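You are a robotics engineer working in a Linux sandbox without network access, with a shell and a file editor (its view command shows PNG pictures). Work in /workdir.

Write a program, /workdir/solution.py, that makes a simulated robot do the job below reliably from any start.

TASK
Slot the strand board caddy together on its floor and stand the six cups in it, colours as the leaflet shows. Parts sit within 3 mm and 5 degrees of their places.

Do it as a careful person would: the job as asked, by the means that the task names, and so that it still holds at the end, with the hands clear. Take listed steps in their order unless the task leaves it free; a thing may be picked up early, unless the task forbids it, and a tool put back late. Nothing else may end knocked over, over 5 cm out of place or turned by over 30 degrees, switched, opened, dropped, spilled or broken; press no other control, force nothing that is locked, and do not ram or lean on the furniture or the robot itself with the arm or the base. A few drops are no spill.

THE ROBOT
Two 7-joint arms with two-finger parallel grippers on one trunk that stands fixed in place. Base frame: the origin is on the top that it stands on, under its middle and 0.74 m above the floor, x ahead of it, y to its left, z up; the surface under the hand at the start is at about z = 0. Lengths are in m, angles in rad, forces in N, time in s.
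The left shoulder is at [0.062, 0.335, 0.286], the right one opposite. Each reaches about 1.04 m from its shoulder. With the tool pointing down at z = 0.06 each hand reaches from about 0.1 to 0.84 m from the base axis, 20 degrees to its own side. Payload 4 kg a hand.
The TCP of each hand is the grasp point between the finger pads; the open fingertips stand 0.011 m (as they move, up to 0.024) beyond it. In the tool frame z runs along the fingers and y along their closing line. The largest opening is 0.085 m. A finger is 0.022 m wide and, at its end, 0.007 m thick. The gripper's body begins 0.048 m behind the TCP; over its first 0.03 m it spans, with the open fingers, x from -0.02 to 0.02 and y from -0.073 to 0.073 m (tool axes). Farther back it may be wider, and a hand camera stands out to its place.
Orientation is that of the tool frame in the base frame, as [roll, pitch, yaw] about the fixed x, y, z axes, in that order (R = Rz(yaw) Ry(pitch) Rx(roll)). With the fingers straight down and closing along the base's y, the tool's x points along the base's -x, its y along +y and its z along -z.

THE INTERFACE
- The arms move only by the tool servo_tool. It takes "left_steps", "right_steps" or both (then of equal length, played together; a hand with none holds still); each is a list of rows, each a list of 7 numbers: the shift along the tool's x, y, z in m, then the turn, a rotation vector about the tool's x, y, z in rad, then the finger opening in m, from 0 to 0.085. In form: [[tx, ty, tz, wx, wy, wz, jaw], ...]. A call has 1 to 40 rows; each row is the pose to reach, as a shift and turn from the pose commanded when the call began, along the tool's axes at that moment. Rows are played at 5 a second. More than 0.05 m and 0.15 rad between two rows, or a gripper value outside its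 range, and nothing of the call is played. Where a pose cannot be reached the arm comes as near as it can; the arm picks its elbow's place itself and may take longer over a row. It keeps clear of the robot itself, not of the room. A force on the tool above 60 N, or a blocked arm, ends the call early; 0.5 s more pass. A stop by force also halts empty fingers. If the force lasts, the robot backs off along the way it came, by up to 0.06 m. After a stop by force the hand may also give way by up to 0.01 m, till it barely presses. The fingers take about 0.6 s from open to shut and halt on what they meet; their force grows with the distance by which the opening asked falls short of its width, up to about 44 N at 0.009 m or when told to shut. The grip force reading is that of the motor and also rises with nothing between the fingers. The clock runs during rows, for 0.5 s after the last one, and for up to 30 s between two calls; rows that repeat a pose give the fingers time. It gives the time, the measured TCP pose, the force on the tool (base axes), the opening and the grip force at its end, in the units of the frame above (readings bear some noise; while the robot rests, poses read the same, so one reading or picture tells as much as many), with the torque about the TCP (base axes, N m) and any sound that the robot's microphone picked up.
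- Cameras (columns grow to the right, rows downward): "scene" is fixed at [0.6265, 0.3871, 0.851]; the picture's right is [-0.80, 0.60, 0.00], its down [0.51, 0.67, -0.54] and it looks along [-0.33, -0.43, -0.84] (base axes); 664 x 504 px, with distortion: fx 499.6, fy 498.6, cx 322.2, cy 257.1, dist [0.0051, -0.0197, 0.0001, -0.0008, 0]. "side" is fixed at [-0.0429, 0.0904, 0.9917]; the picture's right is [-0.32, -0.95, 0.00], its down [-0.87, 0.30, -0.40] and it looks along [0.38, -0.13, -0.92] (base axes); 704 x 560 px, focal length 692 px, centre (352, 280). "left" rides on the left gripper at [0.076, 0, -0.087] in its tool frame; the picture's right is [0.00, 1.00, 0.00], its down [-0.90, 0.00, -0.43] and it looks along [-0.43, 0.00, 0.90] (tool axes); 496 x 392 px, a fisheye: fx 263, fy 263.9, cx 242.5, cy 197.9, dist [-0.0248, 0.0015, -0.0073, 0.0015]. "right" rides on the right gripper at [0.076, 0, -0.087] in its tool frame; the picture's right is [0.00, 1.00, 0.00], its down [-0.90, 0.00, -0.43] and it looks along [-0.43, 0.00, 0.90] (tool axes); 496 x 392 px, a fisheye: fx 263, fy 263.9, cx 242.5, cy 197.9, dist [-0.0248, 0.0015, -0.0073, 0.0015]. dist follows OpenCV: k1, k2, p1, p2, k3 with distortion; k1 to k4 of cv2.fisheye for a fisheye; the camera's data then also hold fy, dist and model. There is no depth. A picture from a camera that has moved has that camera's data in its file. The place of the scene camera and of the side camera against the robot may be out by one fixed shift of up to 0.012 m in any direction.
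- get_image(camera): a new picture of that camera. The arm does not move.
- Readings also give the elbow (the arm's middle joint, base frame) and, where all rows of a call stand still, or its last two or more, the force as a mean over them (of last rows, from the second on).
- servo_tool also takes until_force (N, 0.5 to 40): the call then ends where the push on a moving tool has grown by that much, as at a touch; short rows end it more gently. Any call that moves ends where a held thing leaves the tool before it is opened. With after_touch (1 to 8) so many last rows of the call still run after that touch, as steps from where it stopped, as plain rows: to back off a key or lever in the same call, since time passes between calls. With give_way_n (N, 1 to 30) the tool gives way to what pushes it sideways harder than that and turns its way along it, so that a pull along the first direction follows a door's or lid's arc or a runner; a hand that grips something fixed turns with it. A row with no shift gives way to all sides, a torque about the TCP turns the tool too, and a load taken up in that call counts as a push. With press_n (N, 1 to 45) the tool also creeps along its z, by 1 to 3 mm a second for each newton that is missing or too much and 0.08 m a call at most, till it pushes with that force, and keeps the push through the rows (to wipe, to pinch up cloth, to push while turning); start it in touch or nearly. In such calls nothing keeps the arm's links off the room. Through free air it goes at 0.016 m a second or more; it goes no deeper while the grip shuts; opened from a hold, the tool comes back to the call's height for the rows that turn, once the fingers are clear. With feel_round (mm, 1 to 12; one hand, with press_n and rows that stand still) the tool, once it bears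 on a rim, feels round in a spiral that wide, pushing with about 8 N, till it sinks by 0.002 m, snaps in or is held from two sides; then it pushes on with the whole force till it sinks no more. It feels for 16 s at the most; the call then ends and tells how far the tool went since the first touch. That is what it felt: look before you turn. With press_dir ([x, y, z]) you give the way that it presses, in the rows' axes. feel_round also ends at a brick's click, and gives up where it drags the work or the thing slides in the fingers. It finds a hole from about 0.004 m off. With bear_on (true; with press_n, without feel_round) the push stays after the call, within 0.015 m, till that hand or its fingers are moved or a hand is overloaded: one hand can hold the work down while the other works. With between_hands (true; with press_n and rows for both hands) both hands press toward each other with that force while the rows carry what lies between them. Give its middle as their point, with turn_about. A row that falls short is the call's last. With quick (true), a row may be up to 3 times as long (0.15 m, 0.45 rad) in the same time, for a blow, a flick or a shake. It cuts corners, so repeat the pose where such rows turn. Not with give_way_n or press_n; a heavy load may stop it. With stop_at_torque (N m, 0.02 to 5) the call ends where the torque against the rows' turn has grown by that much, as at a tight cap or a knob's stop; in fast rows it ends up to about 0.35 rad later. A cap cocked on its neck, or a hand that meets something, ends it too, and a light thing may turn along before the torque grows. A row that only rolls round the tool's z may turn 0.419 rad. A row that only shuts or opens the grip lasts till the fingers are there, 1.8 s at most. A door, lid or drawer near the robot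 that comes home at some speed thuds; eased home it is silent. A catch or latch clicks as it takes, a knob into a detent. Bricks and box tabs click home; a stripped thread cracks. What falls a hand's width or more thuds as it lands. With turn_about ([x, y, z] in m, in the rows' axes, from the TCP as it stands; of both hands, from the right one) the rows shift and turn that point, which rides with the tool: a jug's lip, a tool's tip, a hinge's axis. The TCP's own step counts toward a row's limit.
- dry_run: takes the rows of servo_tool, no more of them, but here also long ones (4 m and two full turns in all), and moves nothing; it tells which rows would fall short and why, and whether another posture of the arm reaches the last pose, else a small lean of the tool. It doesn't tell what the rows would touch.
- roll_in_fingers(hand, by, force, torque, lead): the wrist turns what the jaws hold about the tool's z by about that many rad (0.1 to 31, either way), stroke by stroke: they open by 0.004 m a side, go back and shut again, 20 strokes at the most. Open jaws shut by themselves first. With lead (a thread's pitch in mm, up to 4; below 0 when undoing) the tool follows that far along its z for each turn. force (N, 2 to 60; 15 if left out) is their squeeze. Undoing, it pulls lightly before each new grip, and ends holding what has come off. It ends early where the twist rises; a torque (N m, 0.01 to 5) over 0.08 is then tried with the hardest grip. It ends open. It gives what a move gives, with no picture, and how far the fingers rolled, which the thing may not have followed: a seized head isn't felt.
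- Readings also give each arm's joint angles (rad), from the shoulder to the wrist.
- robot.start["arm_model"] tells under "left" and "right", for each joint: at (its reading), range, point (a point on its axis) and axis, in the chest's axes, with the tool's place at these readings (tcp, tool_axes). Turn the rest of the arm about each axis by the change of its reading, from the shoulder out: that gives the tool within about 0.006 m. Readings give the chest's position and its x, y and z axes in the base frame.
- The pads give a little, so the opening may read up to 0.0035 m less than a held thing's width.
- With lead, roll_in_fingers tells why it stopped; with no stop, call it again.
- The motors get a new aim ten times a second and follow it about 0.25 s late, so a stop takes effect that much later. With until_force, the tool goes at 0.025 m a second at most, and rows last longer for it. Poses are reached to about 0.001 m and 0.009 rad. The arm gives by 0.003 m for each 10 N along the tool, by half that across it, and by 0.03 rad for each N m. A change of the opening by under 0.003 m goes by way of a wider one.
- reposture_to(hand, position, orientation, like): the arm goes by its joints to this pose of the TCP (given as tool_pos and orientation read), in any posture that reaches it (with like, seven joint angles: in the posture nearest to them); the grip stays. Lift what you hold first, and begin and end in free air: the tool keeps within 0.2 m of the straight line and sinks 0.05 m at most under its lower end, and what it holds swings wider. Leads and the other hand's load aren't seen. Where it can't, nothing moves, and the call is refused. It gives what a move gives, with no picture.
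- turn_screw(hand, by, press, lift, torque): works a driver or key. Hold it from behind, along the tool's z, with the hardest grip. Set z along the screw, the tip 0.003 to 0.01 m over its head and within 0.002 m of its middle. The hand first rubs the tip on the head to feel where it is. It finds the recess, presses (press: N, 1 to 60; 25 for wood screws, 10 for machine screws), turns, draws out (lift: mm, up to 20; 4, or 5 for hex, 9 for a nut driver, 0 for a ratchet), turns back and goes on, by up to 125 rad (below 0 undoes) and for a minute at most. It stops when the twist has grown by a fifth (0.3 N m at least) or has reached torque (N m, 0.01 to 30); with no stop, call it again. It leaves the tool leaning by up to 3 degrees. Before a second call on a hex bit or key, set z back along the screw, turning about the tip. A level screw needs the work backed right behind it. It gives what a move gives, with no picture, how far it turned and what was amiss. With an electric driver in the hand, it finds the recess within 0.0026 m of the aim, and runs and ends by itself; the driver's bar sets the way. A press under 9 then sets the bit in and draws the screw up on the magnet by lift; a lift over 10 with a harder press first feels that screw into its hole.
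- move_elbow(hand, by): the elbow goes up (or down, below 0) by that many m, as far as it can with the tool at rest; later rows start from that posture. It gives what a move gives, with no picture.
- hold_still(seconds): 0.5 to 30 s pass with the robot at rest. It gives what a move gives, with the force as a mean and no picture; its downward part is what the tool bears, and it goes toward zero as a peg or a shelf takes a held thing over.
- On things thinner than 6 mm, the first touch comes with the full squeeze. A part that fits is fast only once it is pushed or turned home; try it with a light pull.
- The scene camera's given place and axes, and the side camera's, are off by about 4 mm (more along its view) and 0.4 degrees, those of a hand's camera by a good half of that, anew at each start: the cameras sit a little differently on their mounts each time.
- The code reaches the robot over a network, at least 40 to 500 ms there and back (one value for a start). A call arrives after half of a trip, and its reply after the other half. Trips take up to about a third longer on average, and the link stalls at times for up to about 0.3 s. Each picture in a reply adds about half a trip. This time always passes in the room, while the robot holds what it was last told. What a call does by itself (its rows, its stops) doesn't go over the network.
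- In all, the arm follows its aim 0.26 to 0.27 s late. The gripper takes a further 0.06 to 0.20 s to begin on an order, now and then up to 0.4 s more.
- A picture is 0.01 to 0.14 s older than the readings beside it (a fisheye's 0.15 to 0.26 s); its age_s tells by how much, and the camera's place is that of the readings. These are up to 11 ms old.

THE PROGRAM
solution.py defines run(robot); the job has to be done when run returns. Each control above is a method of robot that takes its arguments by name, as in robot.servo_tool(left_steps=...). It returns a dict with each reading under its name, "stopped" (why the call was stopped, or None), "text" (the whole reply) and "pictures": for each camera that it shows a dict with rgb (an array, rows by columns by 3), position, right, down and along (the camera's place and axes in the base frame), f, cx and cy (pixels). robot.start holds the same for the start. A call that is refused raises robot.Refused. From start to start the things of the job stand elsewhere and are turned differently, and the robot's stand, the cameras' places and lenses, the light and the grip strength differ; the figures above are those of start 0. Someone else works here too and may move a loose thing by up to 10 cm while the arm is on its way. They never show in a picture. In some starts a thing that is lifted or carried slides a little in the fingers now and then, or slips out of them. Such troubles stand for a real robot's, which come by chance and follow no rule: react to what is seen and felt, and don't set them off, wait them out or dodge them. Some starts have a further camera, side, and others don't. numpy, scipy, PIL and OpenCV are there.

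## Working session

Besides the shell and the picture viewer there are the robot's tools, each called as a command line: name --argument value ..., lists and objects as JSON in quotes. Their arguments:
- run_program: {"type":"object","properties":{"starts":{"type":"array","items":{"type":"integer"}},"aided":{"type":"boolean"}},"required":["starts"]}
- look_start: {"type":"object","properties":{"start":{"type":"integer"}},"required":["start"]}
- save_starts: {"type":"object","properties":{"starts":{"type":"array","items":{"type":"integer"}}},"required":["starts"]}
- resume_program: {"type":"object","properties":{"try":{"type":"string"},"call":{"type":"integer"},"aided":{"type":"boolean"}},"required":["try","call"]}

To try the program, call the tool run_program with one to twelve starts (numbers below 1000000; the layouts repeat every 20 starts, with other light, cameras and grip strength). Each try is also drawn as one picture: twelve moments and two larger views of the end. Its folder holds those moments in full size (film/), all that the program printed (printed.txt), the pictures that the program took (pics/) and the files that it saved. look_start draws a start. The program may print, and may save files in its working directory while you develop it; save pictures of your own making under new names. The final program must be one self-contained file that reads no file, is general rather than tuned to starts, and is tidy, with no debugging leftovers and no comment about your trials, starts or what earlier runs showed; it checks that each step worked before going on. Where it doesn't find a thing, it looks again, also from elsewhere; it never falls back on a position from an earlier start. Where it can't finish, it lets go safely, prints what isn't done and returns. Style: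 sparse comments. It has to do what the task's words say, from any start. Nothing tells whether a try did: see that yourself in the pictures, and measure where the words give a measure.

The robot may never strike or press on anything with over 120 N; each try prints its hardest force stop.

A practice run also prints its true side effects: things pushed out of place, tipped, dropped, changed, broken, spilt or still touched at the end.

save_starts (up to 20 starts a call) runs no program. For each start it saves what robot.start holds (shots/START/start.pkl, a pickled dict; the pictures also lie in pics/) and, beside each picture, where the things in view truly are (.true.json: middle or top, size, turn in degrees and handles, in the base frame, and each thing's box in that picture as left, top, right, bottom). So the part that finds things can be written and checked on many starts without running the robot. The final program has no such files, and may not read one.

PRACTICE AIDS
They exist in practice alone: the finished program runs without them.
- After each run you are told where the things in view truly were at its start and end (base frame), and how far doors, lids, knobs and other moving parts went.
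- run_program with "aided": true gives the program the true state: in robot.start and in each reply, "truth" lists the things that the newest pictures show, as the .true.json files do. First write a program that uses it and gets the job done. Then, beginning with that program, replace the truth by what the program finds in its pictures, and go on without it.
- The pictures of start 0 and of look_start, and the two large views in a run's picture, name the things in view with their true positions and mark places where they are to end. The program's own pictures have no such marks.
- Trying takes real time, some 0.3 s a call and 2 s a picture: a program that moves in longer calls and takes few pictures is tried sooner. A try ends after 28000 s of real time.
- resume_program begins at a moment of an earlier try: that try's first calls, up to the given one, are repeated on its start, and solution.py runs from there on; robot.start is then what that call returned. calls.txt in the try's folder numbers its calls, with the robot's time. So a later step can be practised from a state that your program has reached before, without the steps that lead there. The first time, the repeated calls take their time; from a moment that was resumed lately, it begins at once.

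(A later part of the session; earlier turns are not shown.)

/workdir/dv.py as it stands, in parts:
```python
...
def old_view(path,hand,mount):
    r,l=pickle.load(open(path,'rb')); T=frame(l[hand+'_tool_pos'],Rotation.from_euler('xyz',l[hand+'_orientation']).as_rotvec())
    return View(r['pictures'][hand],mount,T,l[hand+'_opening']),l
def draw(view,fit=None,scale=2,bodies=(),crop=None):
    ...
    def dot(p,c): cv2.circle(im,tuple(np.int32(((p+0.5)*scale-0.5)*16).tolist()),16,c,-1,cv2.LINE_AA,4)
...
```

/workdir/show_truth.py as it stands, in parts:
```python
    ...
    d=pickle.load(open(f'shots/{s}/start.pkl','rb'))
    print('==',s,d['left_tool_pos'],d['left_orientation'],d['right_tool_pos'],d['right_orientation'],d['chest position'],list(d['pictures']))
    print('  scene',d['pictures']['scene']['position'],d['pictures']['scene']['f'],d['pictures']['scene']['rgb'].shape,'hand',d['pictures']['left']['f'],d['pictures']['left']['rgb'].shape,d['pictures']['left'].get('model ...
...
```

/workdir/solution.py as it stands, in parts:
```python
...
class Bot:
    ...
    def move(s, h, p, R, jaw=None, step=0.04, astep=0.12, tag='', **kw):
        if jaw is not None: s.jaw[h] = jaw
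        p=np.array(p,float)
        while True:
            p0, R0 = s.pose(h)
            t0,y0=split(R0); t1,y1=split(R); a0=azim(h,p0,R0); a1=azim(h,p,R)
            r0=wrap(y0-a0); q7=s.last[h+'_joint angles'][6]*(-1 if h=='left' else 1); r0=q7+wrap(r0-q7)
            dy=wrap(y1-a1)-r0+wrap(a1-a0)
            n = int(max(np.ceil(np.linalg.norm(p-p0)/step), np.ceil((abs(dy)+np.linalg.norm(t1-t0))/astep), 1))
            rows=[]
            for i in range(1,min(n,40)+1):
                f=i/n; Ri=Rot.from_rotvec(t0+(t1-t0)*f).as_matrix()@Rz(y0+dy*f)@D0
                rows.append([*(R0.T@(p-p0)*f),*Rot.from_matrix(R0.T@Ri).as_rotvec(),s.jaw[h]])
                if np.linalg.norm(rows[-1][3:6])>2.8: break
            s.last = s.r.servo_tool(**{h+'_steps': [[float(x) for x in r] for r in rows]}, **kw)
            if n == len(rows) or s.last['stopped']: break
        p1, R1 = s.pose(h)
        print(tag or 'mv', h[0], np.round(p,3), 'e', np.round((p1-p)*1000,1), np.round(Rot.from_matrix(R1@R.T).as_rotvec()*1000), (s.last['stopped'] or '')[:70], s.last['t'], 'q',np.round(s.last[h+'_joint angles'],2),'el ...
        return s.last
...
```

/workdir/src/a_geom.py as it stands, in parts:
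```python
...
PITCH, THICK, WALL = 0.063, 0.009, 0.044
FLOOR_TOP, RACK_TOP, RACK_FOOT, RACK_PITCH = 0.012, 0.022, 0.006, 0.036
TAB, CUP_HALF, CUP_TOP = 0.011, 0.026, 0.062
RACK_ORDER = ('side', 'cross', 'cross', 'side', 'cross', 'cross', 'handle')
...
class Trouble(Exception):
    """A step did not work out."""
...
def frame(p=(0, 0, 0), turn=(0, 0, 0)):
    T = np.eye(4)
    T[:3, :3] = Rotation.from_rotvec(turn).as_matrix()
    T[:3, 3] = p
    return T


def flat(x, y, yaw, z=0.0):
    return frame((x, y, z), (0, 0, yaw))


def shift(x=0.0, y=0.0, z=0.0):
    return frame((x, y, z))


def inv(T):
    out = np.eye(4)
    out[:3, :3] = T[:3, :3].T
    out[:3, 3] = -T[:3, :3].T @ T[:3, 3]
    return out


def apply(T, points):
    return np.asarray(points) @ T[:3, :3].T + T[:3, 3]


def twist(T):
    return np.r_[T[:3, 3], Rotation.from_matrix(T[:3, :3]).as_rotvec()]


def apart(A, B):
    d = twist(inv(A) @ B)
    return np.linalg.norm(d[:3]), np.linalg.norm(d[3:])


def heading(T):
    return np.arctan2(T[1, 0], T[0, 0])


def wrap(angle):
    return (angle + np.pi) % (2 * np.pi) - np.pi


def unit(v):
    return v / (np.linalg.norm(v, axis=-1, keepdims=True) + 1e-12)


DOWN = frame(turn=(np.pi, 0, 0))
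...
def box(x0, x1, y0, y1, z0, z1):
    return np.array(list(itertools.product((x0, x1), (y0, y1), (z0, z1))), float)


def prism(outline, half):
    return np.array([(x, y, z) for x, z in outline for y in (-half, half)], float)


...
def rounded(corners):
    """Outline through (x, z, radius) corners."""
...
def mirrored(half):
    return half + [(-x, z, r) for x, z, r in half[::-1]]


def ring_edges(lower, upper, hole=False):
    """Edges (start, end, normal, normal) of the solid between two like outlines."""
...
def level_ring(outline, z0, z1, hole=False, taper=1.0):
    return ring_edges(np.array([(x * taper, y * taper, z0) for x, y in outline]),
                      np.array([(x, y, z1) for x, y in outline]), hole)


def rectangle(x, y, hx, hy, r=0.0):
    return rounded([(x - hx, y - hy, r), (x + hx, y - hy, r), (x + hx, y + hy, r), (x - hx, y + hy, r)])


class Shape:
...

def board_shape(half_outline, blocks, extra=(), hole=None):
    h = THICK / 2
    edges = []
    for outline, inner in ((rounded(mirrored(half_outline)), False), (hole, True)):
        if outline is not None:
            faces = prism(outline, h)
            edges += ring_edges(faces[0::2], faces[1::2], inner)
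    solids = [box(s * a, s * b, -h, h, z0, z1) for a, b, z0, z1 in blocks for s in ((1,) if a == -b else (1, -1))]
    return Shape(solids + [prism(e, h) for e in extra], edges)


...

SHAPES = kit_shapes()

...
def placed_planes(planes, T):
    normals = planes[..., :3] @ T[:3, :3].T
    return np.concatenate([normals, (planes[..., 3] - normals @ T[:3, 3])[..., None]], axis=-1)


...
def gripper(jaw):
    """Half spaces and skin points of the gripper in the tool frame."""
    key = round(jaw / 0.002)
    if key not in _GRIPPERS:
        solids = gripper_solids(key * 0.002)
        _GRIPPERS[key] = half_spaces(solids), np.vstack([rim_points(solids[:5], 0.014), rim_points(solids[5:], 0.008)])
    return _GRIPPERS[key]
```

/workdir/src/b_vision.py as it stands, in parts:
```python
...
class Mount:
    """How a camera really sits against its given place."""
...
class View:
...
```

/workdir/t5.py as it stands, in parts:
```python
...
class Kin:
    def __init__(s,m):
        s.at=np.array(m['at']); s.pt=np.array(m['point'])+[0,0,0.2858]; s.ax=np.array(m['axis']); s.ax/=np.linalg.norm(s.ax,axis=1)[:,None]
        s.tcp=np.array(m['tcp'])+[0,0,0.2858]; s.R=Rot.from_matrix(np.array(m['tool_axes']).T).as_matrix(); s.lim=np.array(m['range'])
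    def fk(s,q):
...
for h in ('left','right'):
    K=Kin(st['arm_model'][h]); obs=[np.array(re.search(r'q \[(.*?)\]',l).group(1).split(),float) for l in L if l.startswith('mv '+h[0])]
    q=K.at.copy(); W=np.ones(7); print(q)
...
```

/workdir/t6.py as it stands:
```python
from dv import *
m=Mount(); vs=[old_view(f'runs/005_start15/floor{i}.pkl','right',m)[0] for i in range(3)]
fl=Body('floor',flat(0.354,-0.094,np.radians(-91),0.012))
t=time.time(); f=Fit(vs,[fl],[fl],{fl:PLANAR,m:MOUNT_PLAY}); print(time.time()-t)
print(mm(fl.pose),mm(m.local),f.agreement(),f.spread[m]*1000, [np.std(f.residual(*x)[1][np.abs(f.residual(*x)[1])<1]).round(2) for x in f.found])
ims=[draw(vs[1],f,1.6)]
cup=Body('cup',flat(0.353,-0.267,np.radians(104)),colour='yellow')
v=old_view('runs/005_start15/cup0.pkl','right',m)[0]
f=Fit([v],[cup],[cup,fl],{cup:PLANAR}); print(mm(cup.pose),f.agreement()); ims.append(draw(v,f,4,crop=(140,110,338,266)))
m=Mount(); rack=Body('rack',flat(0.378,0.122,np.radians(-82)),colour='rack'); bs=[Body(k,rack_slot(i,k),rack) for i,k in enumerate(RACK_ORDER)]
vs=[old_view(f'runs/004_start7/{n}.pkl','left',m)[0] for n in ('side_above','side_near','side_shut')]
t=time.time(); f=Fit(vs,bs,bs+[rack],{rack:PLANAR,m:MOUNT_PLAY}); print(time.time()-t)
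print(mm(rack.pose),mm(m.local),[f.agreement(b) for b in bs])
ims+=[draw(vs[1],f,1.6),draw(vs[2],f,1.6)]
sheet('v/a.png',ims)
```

View /workdir/v/a.png

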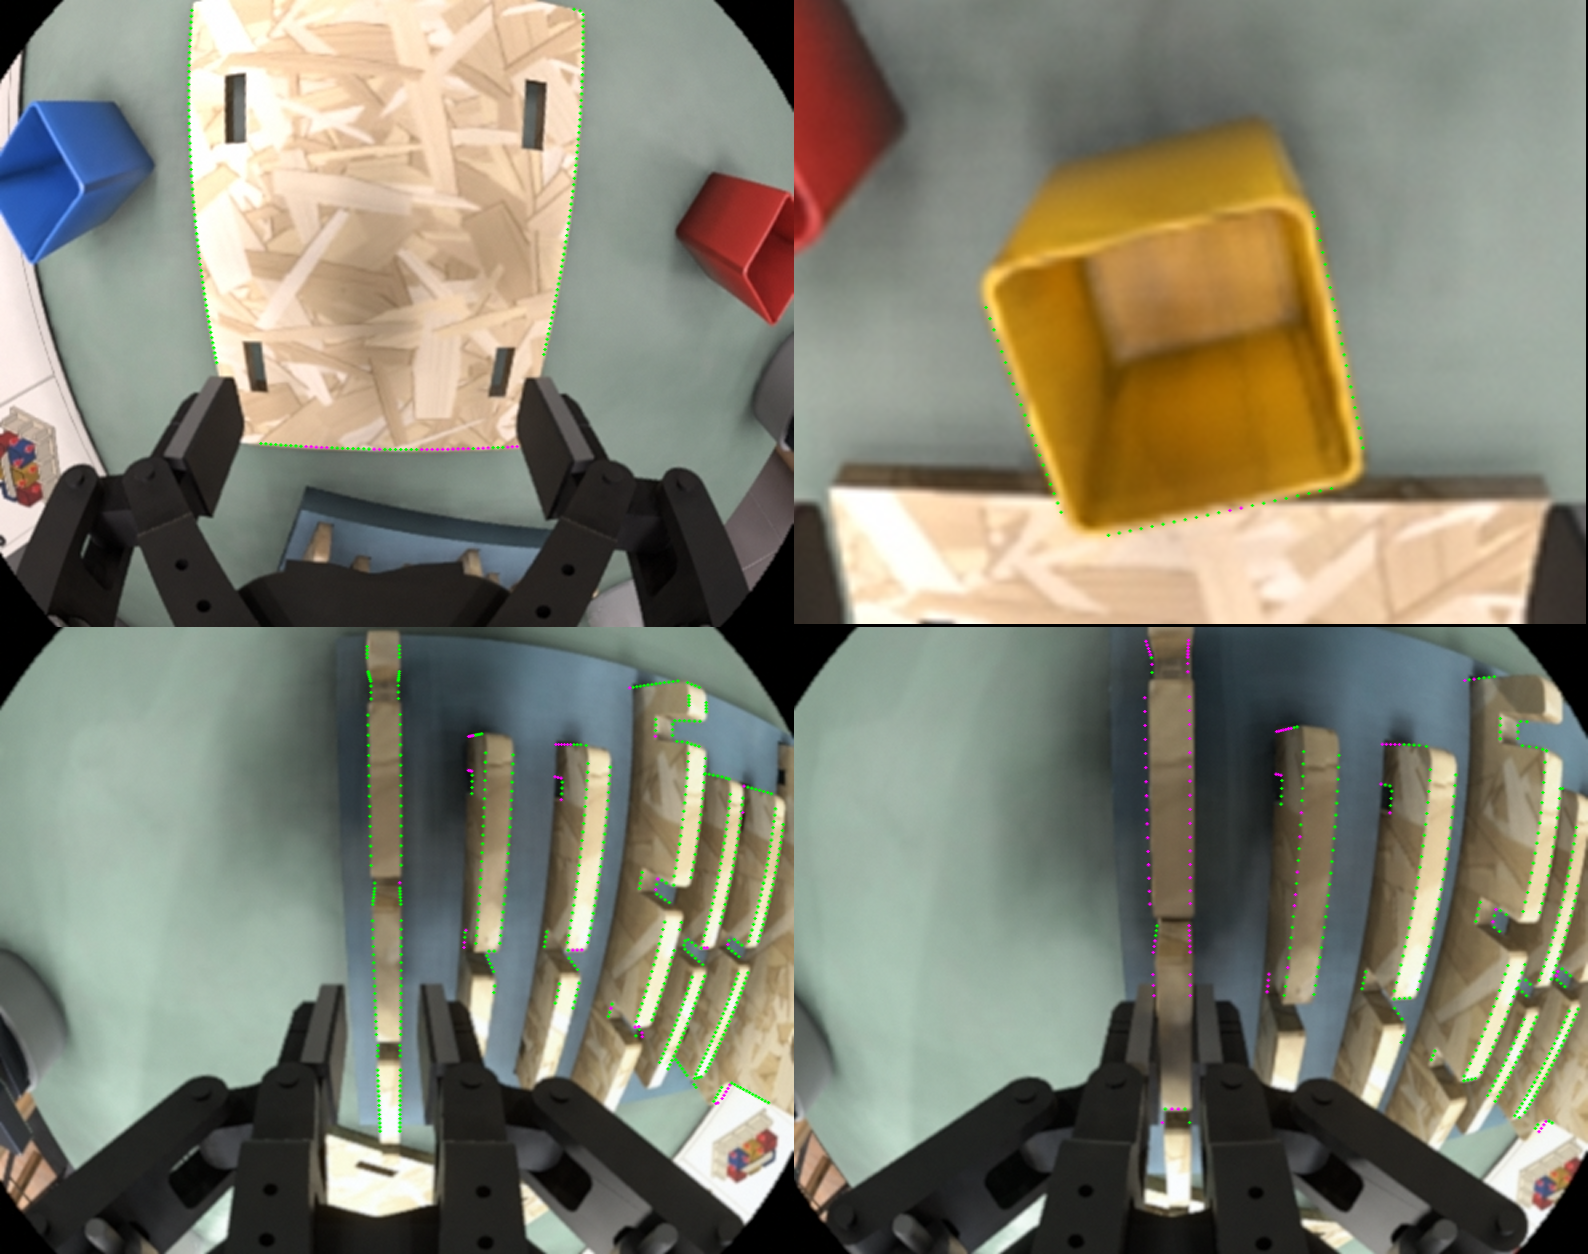

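```bash
cd /workdir; python3 - <<'E'
import re
s=open('src/a_geom.py').read()
a=s.index('def board_shape'); b=s.index('SHAPES = kit_shapes()')
s=s[:a]+'''def board_shape(half_outline, blocks, hole=None):
    """Blocks are convex outlines that fill the board's half; those off the middle are mirrored."""
    edges = []
    for outline, inner in ((rounded(mirrored(half_outline)), False), (hole, True)):
        if outline is not None:
            faces = prism(outline, THICK / 2)
            edges += ring_edges(faces[0::2], faces[1::2], inner)
    blocks = blocks + [[(-x, z) for x, z in b] for b in blocks if min(x for x, _ in b) > 0]
    return Shape([prism(b, THICK / 2) for b in blocks], edges)


def notch(x, mouth, foot, way):
    return [(x - way * 0.005, mouth, 0.0025), (x - way * 0.005, foot, 0),
            (x + way * 0.005, foot, 0), (x + way * 0.005, mouth, 0.0025)]


def block(x0, x1, root, end, cut0=0.0, cut1=0.0):
    way = np.sign(end - root)
    return [(x0, root), (x0, end - way * cut0), (x0 + cut0, end), (x1 - cut1, end), (x1, end - way * cut1), (x1, root)]


def kit_shapes():
    mid, near, far, c = WALL / 2, PITCH / 2, 1.5 * PITCH, 0.002
    side = board_shape(
        [(0.048, 0, 0), (0.048, -TAB, c), (0.078, -TAB, c), (0.078, 0, 0), (0.113, 0, 0), (0.113, WALL, 0.005)]
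        + notch(far, WALL, mid, -1) + notch(near, WALL, mid, -1),
        [block(-0.113, 0.113, 0, mid), block(0.048, 0.078, 0, -TAB), block(-0.0265, 0.0265, mid, WALL, c, c),
         block(0.0365, 0.0895, mid, WALL, c, c), block(0.0995, 0.113, mid, WALL, c, 0.004)])
    cross = board_shape(
        notch(PITCH, 0, mid, 1) + [(0.0815, 0, 0), (0.0815, WALL, 0.005), (0.005, WALL, 0.0025), (0.005, mid, 0)],
        [block(0.005, 0.0815, mid, WALL, c, 0.004), block(-0.058, 0.058, mid, 0), block(0.068, 0.0815, mid, 0)])
    handle = board_shape(
        notch(near, 0, mid, 1) + notch(far, 0, mid, 1)
        + [(0.113, 0, 0), (0.113, WALL, 0.005), (0.0875, WALL, 0.005), (0.057, 0.12, 0.009)],
        [block(-0.113, 0.113, mid, WALL, 0.004, 0.004), block(-0.0265, 0.0265, mid, 0), block(0.0365, 0.0895, mid, 0),
         block(0.0995, 0.113, mid, 0), [(-0.0875, WALL), (0.0875, WALL), (0.0755, 0.074), (-0.0755, 0.074)],
         [(0.041, 0.074), (0.0755, 0.074), (0.065, 0.1), (0.041, 0.1)],
         [(-0.065, 0.1), (0.065, 0.1), (0.06, 0.113), (0.05, 0.12), (-0.05, 0.12), (-0.06, 0.113)]],
        rectangle(0, 0.087, 0.041, 0.013, 0.01))
    edges = level_ring(rectangle(0, 0, 0.117, 0.085), -FLOOR_TOP, 0)
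    for x, y in itertools.product((-PITCH, PITCH), repeat=2):
        edges += [e for e in level_ring(rectangle(x, y, 0.0153, 0.0047), -FLOOR_TOP, 0, True) if e[2][2] > 0.9]
    floor = Shape([box(-0.117, 0.117, *y, -FLOOR_TOP, 0) for y in ((-0.085, -0.0677), (-0.0583, 0.0583), (0.0677, 0.085))]
                  + [box(*x, -0.07, 0.07, -FLOOR_TOP, 0) for x in ((-0.117, -0.0783), (-0.0477, 0.0477), (0.0783, 0.117))],
                  edges)
    rack = Shape([box(-0.122, 0.122, -0.126, 0.126, 0, RACK_TOP)], level_ring(rectangle(0, 0, 0.122, 0.126), 0, RACK_TOP))
    h = CUP_HALF
    solid = box(-h, h, -h, h, 0, CUP_TOP)
    solid[::2, :2] *= CUP_TAPER
    cup = Shape([solid], level_ring(rectangle(0, 0, h, h, 0.004), 0, CUP_TOP, taper=CUP_TAPER), 0.002)
    leaflet = Shape([np.array([(x, y, z) for x in (-0.21, 0.21) for y, z in ((0, 0), (0.193, 0.265), (0.193, 0))])])
    return dict(side=side, cross=cross, handle=handle, floor=floor, rack=rack, cup=cup, leaflet=leaflet)


'''+s[b:]
s=s.replace("TAB, CUP_HALF, CUP_TOP = 0.011, 0.026, 0.062","TAB, CUP_HALF, CUP_TOP, CUP_TAPER = 0.011, 0.026, 0.062, 0.95")
open('src/a_geom.py','w').write(s)
E
cat > src/d_motion.py <<'E'


# ---------------------------------------------------------------- arms

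HAND_LENGTH = 0.3095
POLE = [((0, 0, 0), (0, 0, 0.02), 0.05), ((-0.09, 0, 0.08), (0.05, 0, 0.08), 0.035),
        ((0, 0, 0.09), (-0.14, 0, 0.57), 0.022), ((-0.14, 0, 0.57), (-0.13, 0, 0.8), 0.03),
        ((-0.11, -0.03, 0.84), (-0.11, 0.03, 0.84), 0.07)]


class Arm:
    def __init__(self, name, start):
        model, chest = start['arm_model'][name], np.array(start['chest position'])
        self.name, self.sign = name, np.sign(-model['axis'][6][2] * model['tool_axes'][2][2])
        self.zero, self.limits = np.array(model['at']), np.array(model['range'])
        self.points, self.axes = np.array(model['point']) + chest, unit(np.array(model['axis']))
        self.home = frame(model['tcp'] + chest, Rotation.from_matrix(np.array(model['tool_axes']).T).as_rotvec())
        self.shoulder = np.r_[self.points[0, :2], self.points[1, 2]]
        self.mount, self.jaw, self.held = Mount(), 0.085, None
        self.update(start)
        self.aim = self.pose

    def update(self, reply):
        def get(key):
            return np.array(reply[f'{self.name}_{key}'], float)
        self.pose = frame(get('tool_pos'), Rotation.from_euler('xyz', get('orientation')).as_rotvec())
        self.joints, self.force, self.moment = get('joint angles'), get('force'), get('moment')
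        self.opening = float(get('opening'))

    def forward(self, q):
        turns = Rotation.from_rotvec(self.axes * (q - self.zero)[:, None]).as_matrix()
        T, points, axes = np.eye(4), np.zeros((7, 3)), np.zeros((7, 3))
        for i in range(7):
            points[i], axes[i] = T[:3, :3] @ self.points[i] + T[:3, 3], T[:3, :3] @ self.axes[i]
            T[:3, :3] = T[:3, :3] @ turns[i]
            T[:3, 3] = points[i] - T[:3, :3] @ self.points[i]
        return T @ self.home, points, axes

    def follow(self, q, goal):
        """The joints after a short move by least joint motion, as the arm makes it; None if out of range."""
        for _ in range(8):
            T, points, axes = self.forward(q)
            error = np.r_[goal[:3, 3] - T[:3, 3], Rotation.from_matrix(goal[:3, :3] @ T[:3, :3].T).as_rotvec()]
            if np.abs(error).max() < 5e-4:
                room = np.minimum(q - self.limits[:, 0], self.limits[:, 1] - q)
                return q if np.all(room > (0.2, 0.1, 0.2, 0.04, 0.2, 0.08, 0.2)) and q[3] > 0.35 else None
            J = np.vstack([np.cross(axes, T[:3, 3] - points).T, axes.T])
            q = q + J.T @ np.linalg.solve(J @ J.T + 1e-4 * np.eye(6), error)
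        return None

    def capsules(self, q):
        """Column, upper arm, forearm, wrist and hand."""
        T, p, _ = self.forward(q)
        return [(self.shoulder * (1, 1, 0), self.shoulder, 0.052), (p[1], p[3], 0.055), (p[3], p[5], 0.05),
                (p[5], apply(T, (0, 0, -0.15)), 0.048), (apply(T, (0.015, 0, -0.15)), apply(T, (0.015, 0, -0.05)), 0.085)]

    def polar(self, T):
        """Wrist radius and bearing from the shoulder, tool height, tool yaw against the bearing, and tool lean."""
        wrist = apply(T, (0, 0, -HAND_LENGTH)) - self.shoulder
        bearing = np.arctan2(wrist[1], wrist[0])
        axis = np.cross((0, 0, -1), T[:3, 2])
        lean = unit(axis) * np.arctan2(np.linalg.norm(axis), -T[2, 2])
        upright = frame(turn=-lean) @ T
        return np.r_[np.hypot(*wrist[:2]), bearing, T[2, 3], wrap(heading(upright) - bearing), (lean @ upright[:3, :3])[:2]]

    def from_polar(self, radius, bearing, z, yaw, *lean):
        T = flat(0, 0, bearing + yaw) @ DOWN @ frame(turn=(*lean, 0))
        T[:3, 3] = self.shoulder + radius * np.array([np.cos(bearing), np.sin(bearing), 0]) + HAND_LENGTH * T[:3, 2]
        T[2, 3] = z
        return T

    def strain(self, T):
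        """A rough cost of a tool pose; infinite where it is out of reach."""
        radius, bearing, _, yaw, *lean = self.polar(T)
        span = np.linalg.norm(apply(T, (0, 0, -HAND_LENGTH)) - self.shoulder)
        if not 0.256 < span < 0.715 or radius < 0.12 or abs(yaw) > 2.85 or abs(bearing) > 2.2:
            return np.inf
        return (max(0, 0.31 - span) / 0.05) ** 2 + (max(0, span - 0.64) / 0.07) ** 2 + (max(0, abs(yaw) - 2.0) / 0.7) ** 2

    @property
    def parked(self):
        return self.from_polar(0.19, -0.1 * np.sign(self.shoulder[1]), 0.82, 0, 0, 1.25)


def raised(T, dz):
    return shift(z=dz) @ T


def blend(A, B):
    turn = twist(inv(A) @ B)
    return lambda f: A @ frame(f * turn[:3], f * turn[3:])


def paced(way, step, turn):
    """Poses along way(0..1), at most step and turn apart, eased in and out."""
    marks = np.linspace(0, 1, 13)
    poses = [way(f) for f in marks]
    gaps = np.array([apart(a, b) for a, b in zip(poses, poses[1:])])
    effort = np.r_[0, np.cumsum(np.maximum(gaps[:, 0] / step, gaps[:, 1] / turn))]
    if effort[-1] < 1e-3:
        return []
    for n in itertools.count(1):
        pace = np.minimum(1, np.minimum(np.arange(1, n + 1), np.arange(n, 0, -1)) / 2.5)
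        if pace.sum() >= effort[-1]:
            return [way(f) for f in np.interp(np.cumsum(pace) / pace.sum(), effort / effort[-1], marks)]


def straight(A, B, step=0.03, turn=0.1):
    return paced(blend(A, B), step, turn)


def segment_gap(points, a, b):
    a, along = np.asarray(a, float), np.subtract(b, a)
    t = np.clip((points - a) @ along / (along @ along), 0, 1)
    return np.linalg.norm(points - a - t[:, None] * along, axis=1)


class Room:
    """What one arm must keep clear of."""

    def __init__(self, bodies, capsules, left_wall, front_wall):
        self.bodies = [(placed_planes(b.shape.planes, b.pose), apply(b.pose, b.shape.corners)) for b in bodies]
        self.bodies = [(planes, c.min(axis=0), c.max(axis=0)) for planes, c in self.bodies]
        self.capsules, self.walls = POLE + capsules, np.array([front_wall, left_wall])

    def gap(self, points, within):
        best = min(points[:, 2].min() + 0.002, (self.walls - points[:, :2]).min())
        for planes, low, high in self.bodies:
            near = points[np.all((points > low - within) & (points < high + within), axis=1)]
            if len(near):
                best = min(best, (np.einsum('skc,nc->nsk', planes[..., :3], near) + planes[..., 3]).max(axis=2).min())
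        return best

    def robot_gap(self, points, own):
        return min(segment_gap(points, a, b).min() - r for a, b, r in self.capsules + own)

    def hand_gap(self, arm, T, jaw, own=()):
        points = apply(T, gripper(jaw)[1])
        column = (arm.shoulder * (1, 1, 0), arm.shoulder, 0.052)
        return min(self.gap(points, 0.02), self.robot_gap(points[::3], [column, *own]) - 0.012)

    def clear(self, arm, q, T, jaw, margin, load=None):
        links = arm.capsules(q)
        for i, (a, b, radius) in enumerate(links[1:4]):
            points = np.linspace(a, b, 12)
            if self.gap(points, 0.08) < radius + 0.012 or self.robot_gap(points, links[:1] if i == 2 else []) < radius + 0.025:
                return False
        if self.hand_gap(arm, T, jaw, links[1:2]) < margin:
            return False
        if load is not None:
            points = apply(T, load)
            return self.gap(points, 0.02) > margin and self.robot_gap(points, links[:2]) > 0.015
        return True

    def trace(self, arm, q, poses, jaw, margin, load=None):
        """The joints at the end of these poses, or None if one is out of reach or not clear."""
        for T in poses:
            q = arm.follow(q, T)
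            if q is None or not self.clear(arm, q, T, jaw, margin, load):
                return None
        return q

    def route(self, arm, q, start, goal, jaw, load=None):
        """The lowest clear way up, across and down: its poses and the joints at its end, or None."""
        step, turn = (0.04, 0.13) if load is None else (0.03, 0.11)
        lowest = max(start[2, 3], goal[2, 3]) if max(start[2, 3], goal[2, 3]) < 0.25 else min(start[2, 3], goal[2, 3])
        for bulge, rise in itertools.product((0, 0.1, -0.1), (0, 0.03, 0.06, 0.1, 0.15, 0.22)):
            over = [raised(T, max(0, lowest + rise - T[2, 3])) for T in (start, goal)]
            a, b = arm.polar(over[0]), arm.polar(over[1])
            a[3] = arm.sign * q[6] + wrap(a[3] - arm.sign * q[6])
            out = np.array([4 * bulge, 0, 0, 0, 0, 0])
            legs = [(straight(start, over[0], step), -0.002),
                    (paced(lambda f: arm.from_polar(*(a + f * (b - a) + f * (1 - f) * out)), step, turn), 0.009),
                    (straight(over[1], goal, step), 0.002)]
            end = q
            for poses, margin in legs:
                end = None if end is None else self.trace(arm, end, poses, jaw, margin, load)
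            if end is not None:
                return [T for poses, _ in legs for T in poses], end
        return None
E
cat > src/e_driver.py <<'E'


class Driver:
    """Moves the arms and takes pictures."""

    def __init__(self, robot):
        self.robot = robot
        self.arms = [Arm(name, robot.start) for name in ('left', 'right')]
        self.fixed = {name: Mount() for name in robot.start['pictures'] if name not in ('left', 'right')}
        self.things = []
        self.reply = robot.start

    def other(self, arm):
        return self.arms[1 - self.arms.index(arm)]

    def note(self, reply):
        self.reply = reply
        for arm in self.arms:
            arm.update(reply)
        return reply['stopped']

    def walls(self):
        """The walls stand no nearer than the arms' feet, the rack and the leaflet allow."""
        corners = np.vstack([apply(b.pose, b.shape.corners) for b in self.things] + [(0, 0, 0)])
        return max(0.435, corners[:, 1].max() + 0.03), max(0.68, corners[:, 0].max() + 0.02)

    def room(self, arm, without=(), other_parked=False):
        other = self.other(arm)
        bodies = [b for b in self.things if b not in without and b is not arm.held]
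        capsules = other.capsules(other.park_joints if other_parked else other.joints)
        return Room(bodies, capsules, *self.walls())

    @staticmethod
    def rows(arm, poses):
        back = inv(arm.aim)
        return [[*map(float, twist(back @ T)), float(arm.jaw)] for T in poses]

    def play(self, arm, poses, rest=0, **options):
        """Follow the poses; gives the reason if the arm was stopped."""
        poses = list(poses) or [arm.aim]
        poses += poses[-1:] * rest
        while poses:
            n = next((i for i, T in enumerate(poses[:40]) if apart(arm.aim, T)[1] > 2.9), 40)
            part, poses = poses[:n], poses[n:]
            stopped = self.note(self.robot.servo_tool(**{arm.name + '_steps': self.rows(arm, part)}, **options))
            if stopped and 'lies on the row' in stopped:
                way = [arm.aim] + part
                marks = [blend(a, b)(f) for a, b in zip(way, way[1:]) for f in np.linspace(0, 1, 21)]
                arm.aim = min(marks, key=lambda T: np.dot(apart(T, arm.pose), (1, 0.02)))
            else:
                arm.aim = arm.pose if stopped else part[-1]
            if stopped:
                return stopped
        return None

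    def settle(self, arm, goal):
        """Wait for the arm, and put right what it is off by in free air."""
        for _ in range(4):
            if np.all(np.less(apart(arm.pose, goal), (0.0018, 0.012))):
                return True
            before = arm.pose
            if self.play(arm, [arm.aim], rest=3):
                return False
            if np.all(np.less(apart(arm.pose, before), (0.0004, 0.002))):
                if apart(arm.pose, goal)[0] > 0.03:
                    break
                arm.aim = arm.pose
                if self.play(arm, straight(arm.aim, goal), rest=2):
                    return False
        arm.aim = arm.pose
        return np.all(np.less(apart(arm.pose, goal), (0.003, 0.02)))

    def load(self, arm):
        return None if arm.held is None else apply(arm.held.local, arm.held.shape.skin)

    def travel(self, arm, goal, jaw=None):
        """Go to a pose through free air; False if there is no clear way."""
        width = arm.opening if arm.held else max(arm.jaw, jaw or 0)
        found = self.room(arm).route(arm, arm.joints, arm.aim, goal, width, self.load(arm))
        if found is None:
            return False
        arm.jaw = jaw or arm.jaw
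        stopped = self.play(arm, found[0], rest=2)
        if stopped:
            raise Trouble(f'the {arm.name} arm was stopped on its way: {stopped}')
        return self.settle(arm, goal)

    def set_jaw(self, arm, jaw):
        arm.jaw = jaw
        self.play(arm, [arm.aim], rest=3)

    def view(self, arm):
        picture = self.robot.get_image(camera=arm.name)['pictures'][arm.name]
        return View(picture, arm.mount, arm.pose, arm.opening)

    def fixed_views(self):
        return [View(self.robot.get_image(camera=name)['pictures'][name], mount) for name, mount in self.fixed.items()]

    def prepare_parking(self):
        for arm in self.arms:
            arm.park_joints = Room([], [], 9, 9).route(arm, arm.joints, arm.aim, arm.parked, 0.03)[1]

    def park(self, arm):
        if apart(arm.aim, arm.parked)[0] > 0.02 and not self.travel(arm, arm.parked):
            raise Trouble(f'the {arm.name} arm cannot get out of the way')
E
cat > dev_tail.py <<'E'


# ---- dev only
import pickle as _pk, time as _time
np.set_printoptions(suppress=True, linewidth=200)
def mm(T): t=twist(T); return np.round(np.r_[t[:3]*1000,t[3:]*1000],1)
_n=[0]
def dump(name,obj): _pk.dump(obj,open(name+'.pkl','wb'))
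def pack(v): return dict(pic=v.data,hand=v.hand,jaw=v.jaw,mount=v.mount.local)
E
cat > build.sh <<'E'
#!/bin/bash
cd /workdir; cat src/*.py > solution.py; for f in "$@"; do cat $f >> solution.py; done
E
chmod +x build.sh
cat > t7.py <<'E'
from dv import *
class R: pass
for s in range(20):
    r=R(); r.start=pickle.load(open(f'shots/{s}/start.pkl','rb'))
    d=Driver(r); t=time.time(); d.prepare_parking()
    print(s,[(a.sign,np.round(a.park_joints,2), d.room(a).route(a,a.joints,a.aim,a.parked,0.085) is not None, np.round(a.forward(a.park_joints)[1][3],2)) for a in d.arms], round(time.time()-t,1))
print(np.round(d.arms[0].parked,2))
for s in range(0,20,4):
    st=pickle.load(open(f'shots/{s}/start.pkl','rb'))
    for h in ('left','right'):
        a=Arm(h,st); print(mm(inv(a.pose)@View(st['pictures'][h],Mount()).given))
E
python3 t7.py; python3 t6.py
```

```text
0 [(np.float64(-1.0), array([ 0.05, -0.1 , -0.03,  0.92, -0.02,  1.07,  0.01]), True, array([0.02, 0.34, 0.7 ])), (np.float64(1.0), array([-1.58, -0.26, -0.89,  0.9 , -0.88,  1.25,  0.41]), True, array([ 0.05, -0.22,  0.69]))] 0.3
1 [(np.float64(-1.0), array([-0.59, -0.1 , -0.51,  0.91, -0.22,  1.08,  0.11]), True, array([0.02, 0.31, 0.7 ])), (np.float64(1.0), array([-0.63, -0.1 , -0.53,  0.91, -0.23,  1.08,  0.12]), True, array([ 0.02, -0.31,  0.7 ]))] 0.2
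2 [(np.float64(-1.0), array([-0.2 , -0.1 , -0.22,  0.92, -0.09,  1.07,  0.05]), True, array([0.02, 0.33, 0.7 ])), (np.float64(1.0), array([-1.35, -0.2 , -0.89,  0.91, -0.65,  1.16,  0.32]), True, array([ 0.03, -0.25,  0.7 ]))] 0.2
3 [(np.float64(-1.0), array([ 0.15, -0.1 ,  0.04,  0.92,  0.01,  1.07, -0.  ]), True, array([0.02, 0.34, 0.7 ])), (np.float64(1.0), array([ 0.51, -0.11,  0.31,  0.93,  0.13,  1.07, -0.06]), True, array([ 0.02, -0.36,  0.7 ]))] 0.2
4 [(np.float64(-1.0), array([-0.04, -0.1 , -0.1 ,  0.92, -0.05,  1.06,  0.03]), True, array([0.02, 0.33, 0.7 ])), (np.float64(1.0), array([ 0.83, -0.14,  0.52,  0.94,  0.25,  1.08, -0.12]), True, array([ 0.03, -0.37,  0.7 ]))] 0.2
5 [(np.float64(-1.0), array([-0.4 , -0.1 , -0.37,  0.91, -0.15,  1.07,  0.08]), True, array([0.02, 0.32, 0.7 ])), (np.float64(1.0), array([-0.62, -0.1 , -0.53,  0.91, -0.23,  1.08,  0.12]), True, array([ 0.02, -0.31,  0.7 ]))] 0.2
6 [(np.float64(-1.0), array([ 0.12, -0.1 ,  0.02,  0.92, -0.  ,  1.07,  0.  ]), True, array([0.02, 0.34, 0.7 ])), (np.float64(1.0), array([ 1.04, -0.16,  0.64,  0.94,  0.36,  1.09, -0.18]), True, array([ 0.03, -0.39,  0.7 ]))] 0.2
7 [(np.float64(-1.0), array([ 0.12, -0.1 ,  0.02,  0.93,  0.  ,  1.06,  0.  ]), True, array([0.02, 0.34, 0.7 ])), (np.float64(1.0), array([ 1.  , -0.16,  0.62,  0.94,  0.34,  1.09, -0.17]), True, array([ 0.03, -0.39,  0.7 ]))] 0.2
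8 [(np.float64(-1.0), array([-0.6 , -0.1 , -0.51,  0.91, -0.22,  1.08,  0.12]), True, array([0.02, 0.31, 0.7 ])), (np.float64(1.0), array([-0.55, -0.1 , -0.48,  0.91, -0.2 ,  1.07,  0.11]), True, array([ 0.02, -0.31,  0.7 ]))] 0.2
9 [(np.float64(-1.0), array([-0.51, -0.1 , -0.45,  0.91, -0.19,  1.07,  0.1 ]), True, array([0.02, 0.31, 0.7 ])), (np.float64(1.0), array([-0.42, -0.1 , -0.39,  0.91, -0.16,  1.07,  0.09]), True, array([ 0.02, -0.32,  0.7 ]))] 0.2
10 [(np.float64(-1.0), array([-0.39, -0.1 , -0.37,  0.92, -0.15,  1.07,  0.08]), True, array([0.02, 0.32, 0.7 ])), (np.float64(1.0), array([-1.23, -0.17, -0.86,  0.91, -0.55,  1.14,  0.28]), True, array([ 0.03, -0.26,  0.7 ]))] 0.2
11 [(np.float64(-1.0), array([-0.53, -0.1 , -0.47,  0.91, -0.19,  1.07,  0.1 ]), False, array([0.02, 0.31, 0.7 ])), (np.float64(1.0), array([-0.53, -0.1 , -0.46,  0.91, -0.2 ,  1.07,  0.1 ]), True, array([ 0.02, -0.31,  0.7 ]))] 0.3
12 [(np.float64(-1.0), array([ 0.26, -0.1 ,  0.12,  0.93,  0.04,  1.07, -0.02]), True, array([0.02, 0.35, 0.7 ])), (np.float64(1.0), array([-0.1 , -0.1 , -0.14,  0.92, -0.06,  1.07,  0.03]), True, array([ 0.02, -0.33,  0.7 ]))] 0.2
13 [(np.float64(-1.0), array([-0.47, -0.1 , -0.42,  0.91, -0.18,  1.07,  0.09]), True, array([0.02, 0.32, 0.7 ])), (np.float64(1.0), array([-0.75, -0.11, -0.62,  0.91, -0.28,  1.08,  0.15]), True, array([ 0.02, -0.3 ,  0.7 ]))] 0.2
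14 [(np.float64(-1.0), array([ 0.55, -0.12,  0.33,  0.93,  0.14,  1.07, -0.07]), False, array([0.02, 0.36, 0.7 ])), (np.float64(1.0), array([ 0.46, -0.11,  0.27,  0.93,  0.11,  1.07, -0.05]), True, array([ 0.02, -0.35,  0.7 ]))] 0.3
15 [(np.float64(-1.0), array([-0.27, -0.1 , -0.27,  0.92, -0.11,  1.07,  0.06]), True, array([0.02, 0.32, 0.7 ])), (np.float64(1.0), array([-1.25, -0.17, -0.87,  0.91, -0.57,  1.14,  0.28]), True, array([ 0.03, -0.26,  0.7 ]))] 0.2
16 [(np.float64(-1.0), array([-0.19, -0.1 , -0.22,  0.92, -0.09,  1.07,  0.05]), True, array([0.02, 0.33, 0.7 ])), (np.float64(1.0), array([-1.  , -0.13, -0.77,  0.91, -0.4 ,  1.1 ,  0.2 ]), True, array([ 0.02, -0.28,  0.7 ]))] 0.2
17 [(np.float64(-1.0), array([-0.3 , -0.1 , -0.3 ,  0.92, -0.12,  1.07,  0.07]), True, array([0.02, 0.32, 0.7 ])), (np.float64(1.0), array([-0.51, -0.1 , -0.45,  0.91, -0.19,  1.07,  0.1 ]), True, array([ 0.02, -0.31,  0.7 ]))] 0.2
18 [(np.float64(-1.0), array([ 0.53, -0.12,  0.32,  0.93,  0.13,  1.07, -0.07]), True, array([0.02, 0.36, 0.7 ])), (np.float64(1.0), array([ 0.86, -0.14,  0.54,  0.94,  0.27,  1.08, -0.13]), True, array([ 0.03, -0.38,  0.7 ]))] 0.2
19 [(np.float64(-1.0), array([-0.12, -0.1 , -0.16,  0.92, -0.07,  1.07,  0.04]), True, array([0.02, 0.33, 0.7 ])), (np.float64(1.0), array([ 1.31, -0.2 ,  0.76,  0.94,  0.54,  1.13, -0.26]), True, array([ 0.05, -0.41,  0.7 ]))] 0.2
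[[ 0.31 -0.1   0.94  0.54]
 [-0.03 -1.   -0.09  0.28]
 [ 0.95  0.   -0.32  0.82]
 [ 0.    0.    0.    1.  ]]
[  75.9   -0.1  -87.  -348.1 -349.3 1541.3]
[  76.1   -0.   -87.  -347.1 -350.5 1542.7]
[  75.6   -0.   -86.9 -349.2 -349.8 1544.4]
[  75.2    0.1  -86.9 -348.3 -350.6 1543.9]
[  75.4    0.1  -87.  -348.7 -350.4 1544.8]
[  76.     0.1  -87.1 -348.9 -348.4 1543. ]
[  75.8   -0.2  -87.  -350.  -348.6 1541. ]
[  75.1    0.   -86.6 -349.5 -349.7 1542.1]
[  75.5   -0.1  -86.9 -348.9 -349.1 1541.1]
[  75.9    0.   -87.  -348.6 -348.3 1540.7]
0.11580014228820801
[  356.3   -93.3    12.     -0.     -0.  -1593.6] [ -0.3  -0.3  -0.8 -12.3   8.2   1.6] (np.float64(0.9919724770642202), 865) [2.98157683 2.66808312 1.31308931 0.72182188 0.86414077 1.57540912] [np.float64(0.25), np.float64(0.44), np.float64(0.34)]
[ 354.7 -264.8    0.     0.     0.  1815.7] (np.float64(0.7983193277310925), 95)
0.8027987480163574
[  378.6   115.7     0.      0.      0.  -1426.3] [ 2.1  5.8  6.9 -1.4 -0.8  1.9] [(np.float64(0.8329355608591885), 349), (np.float64(0.8609271523178808), 260), (np.float64(0.9230769230769231), 264), (np.float64(0.9032258064516129), 392), (np.float64(0.9483282674772037), 312), (np.float64(0.9440993788819876), 304), (np.float64(0.7912087912087912), 288)]
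```

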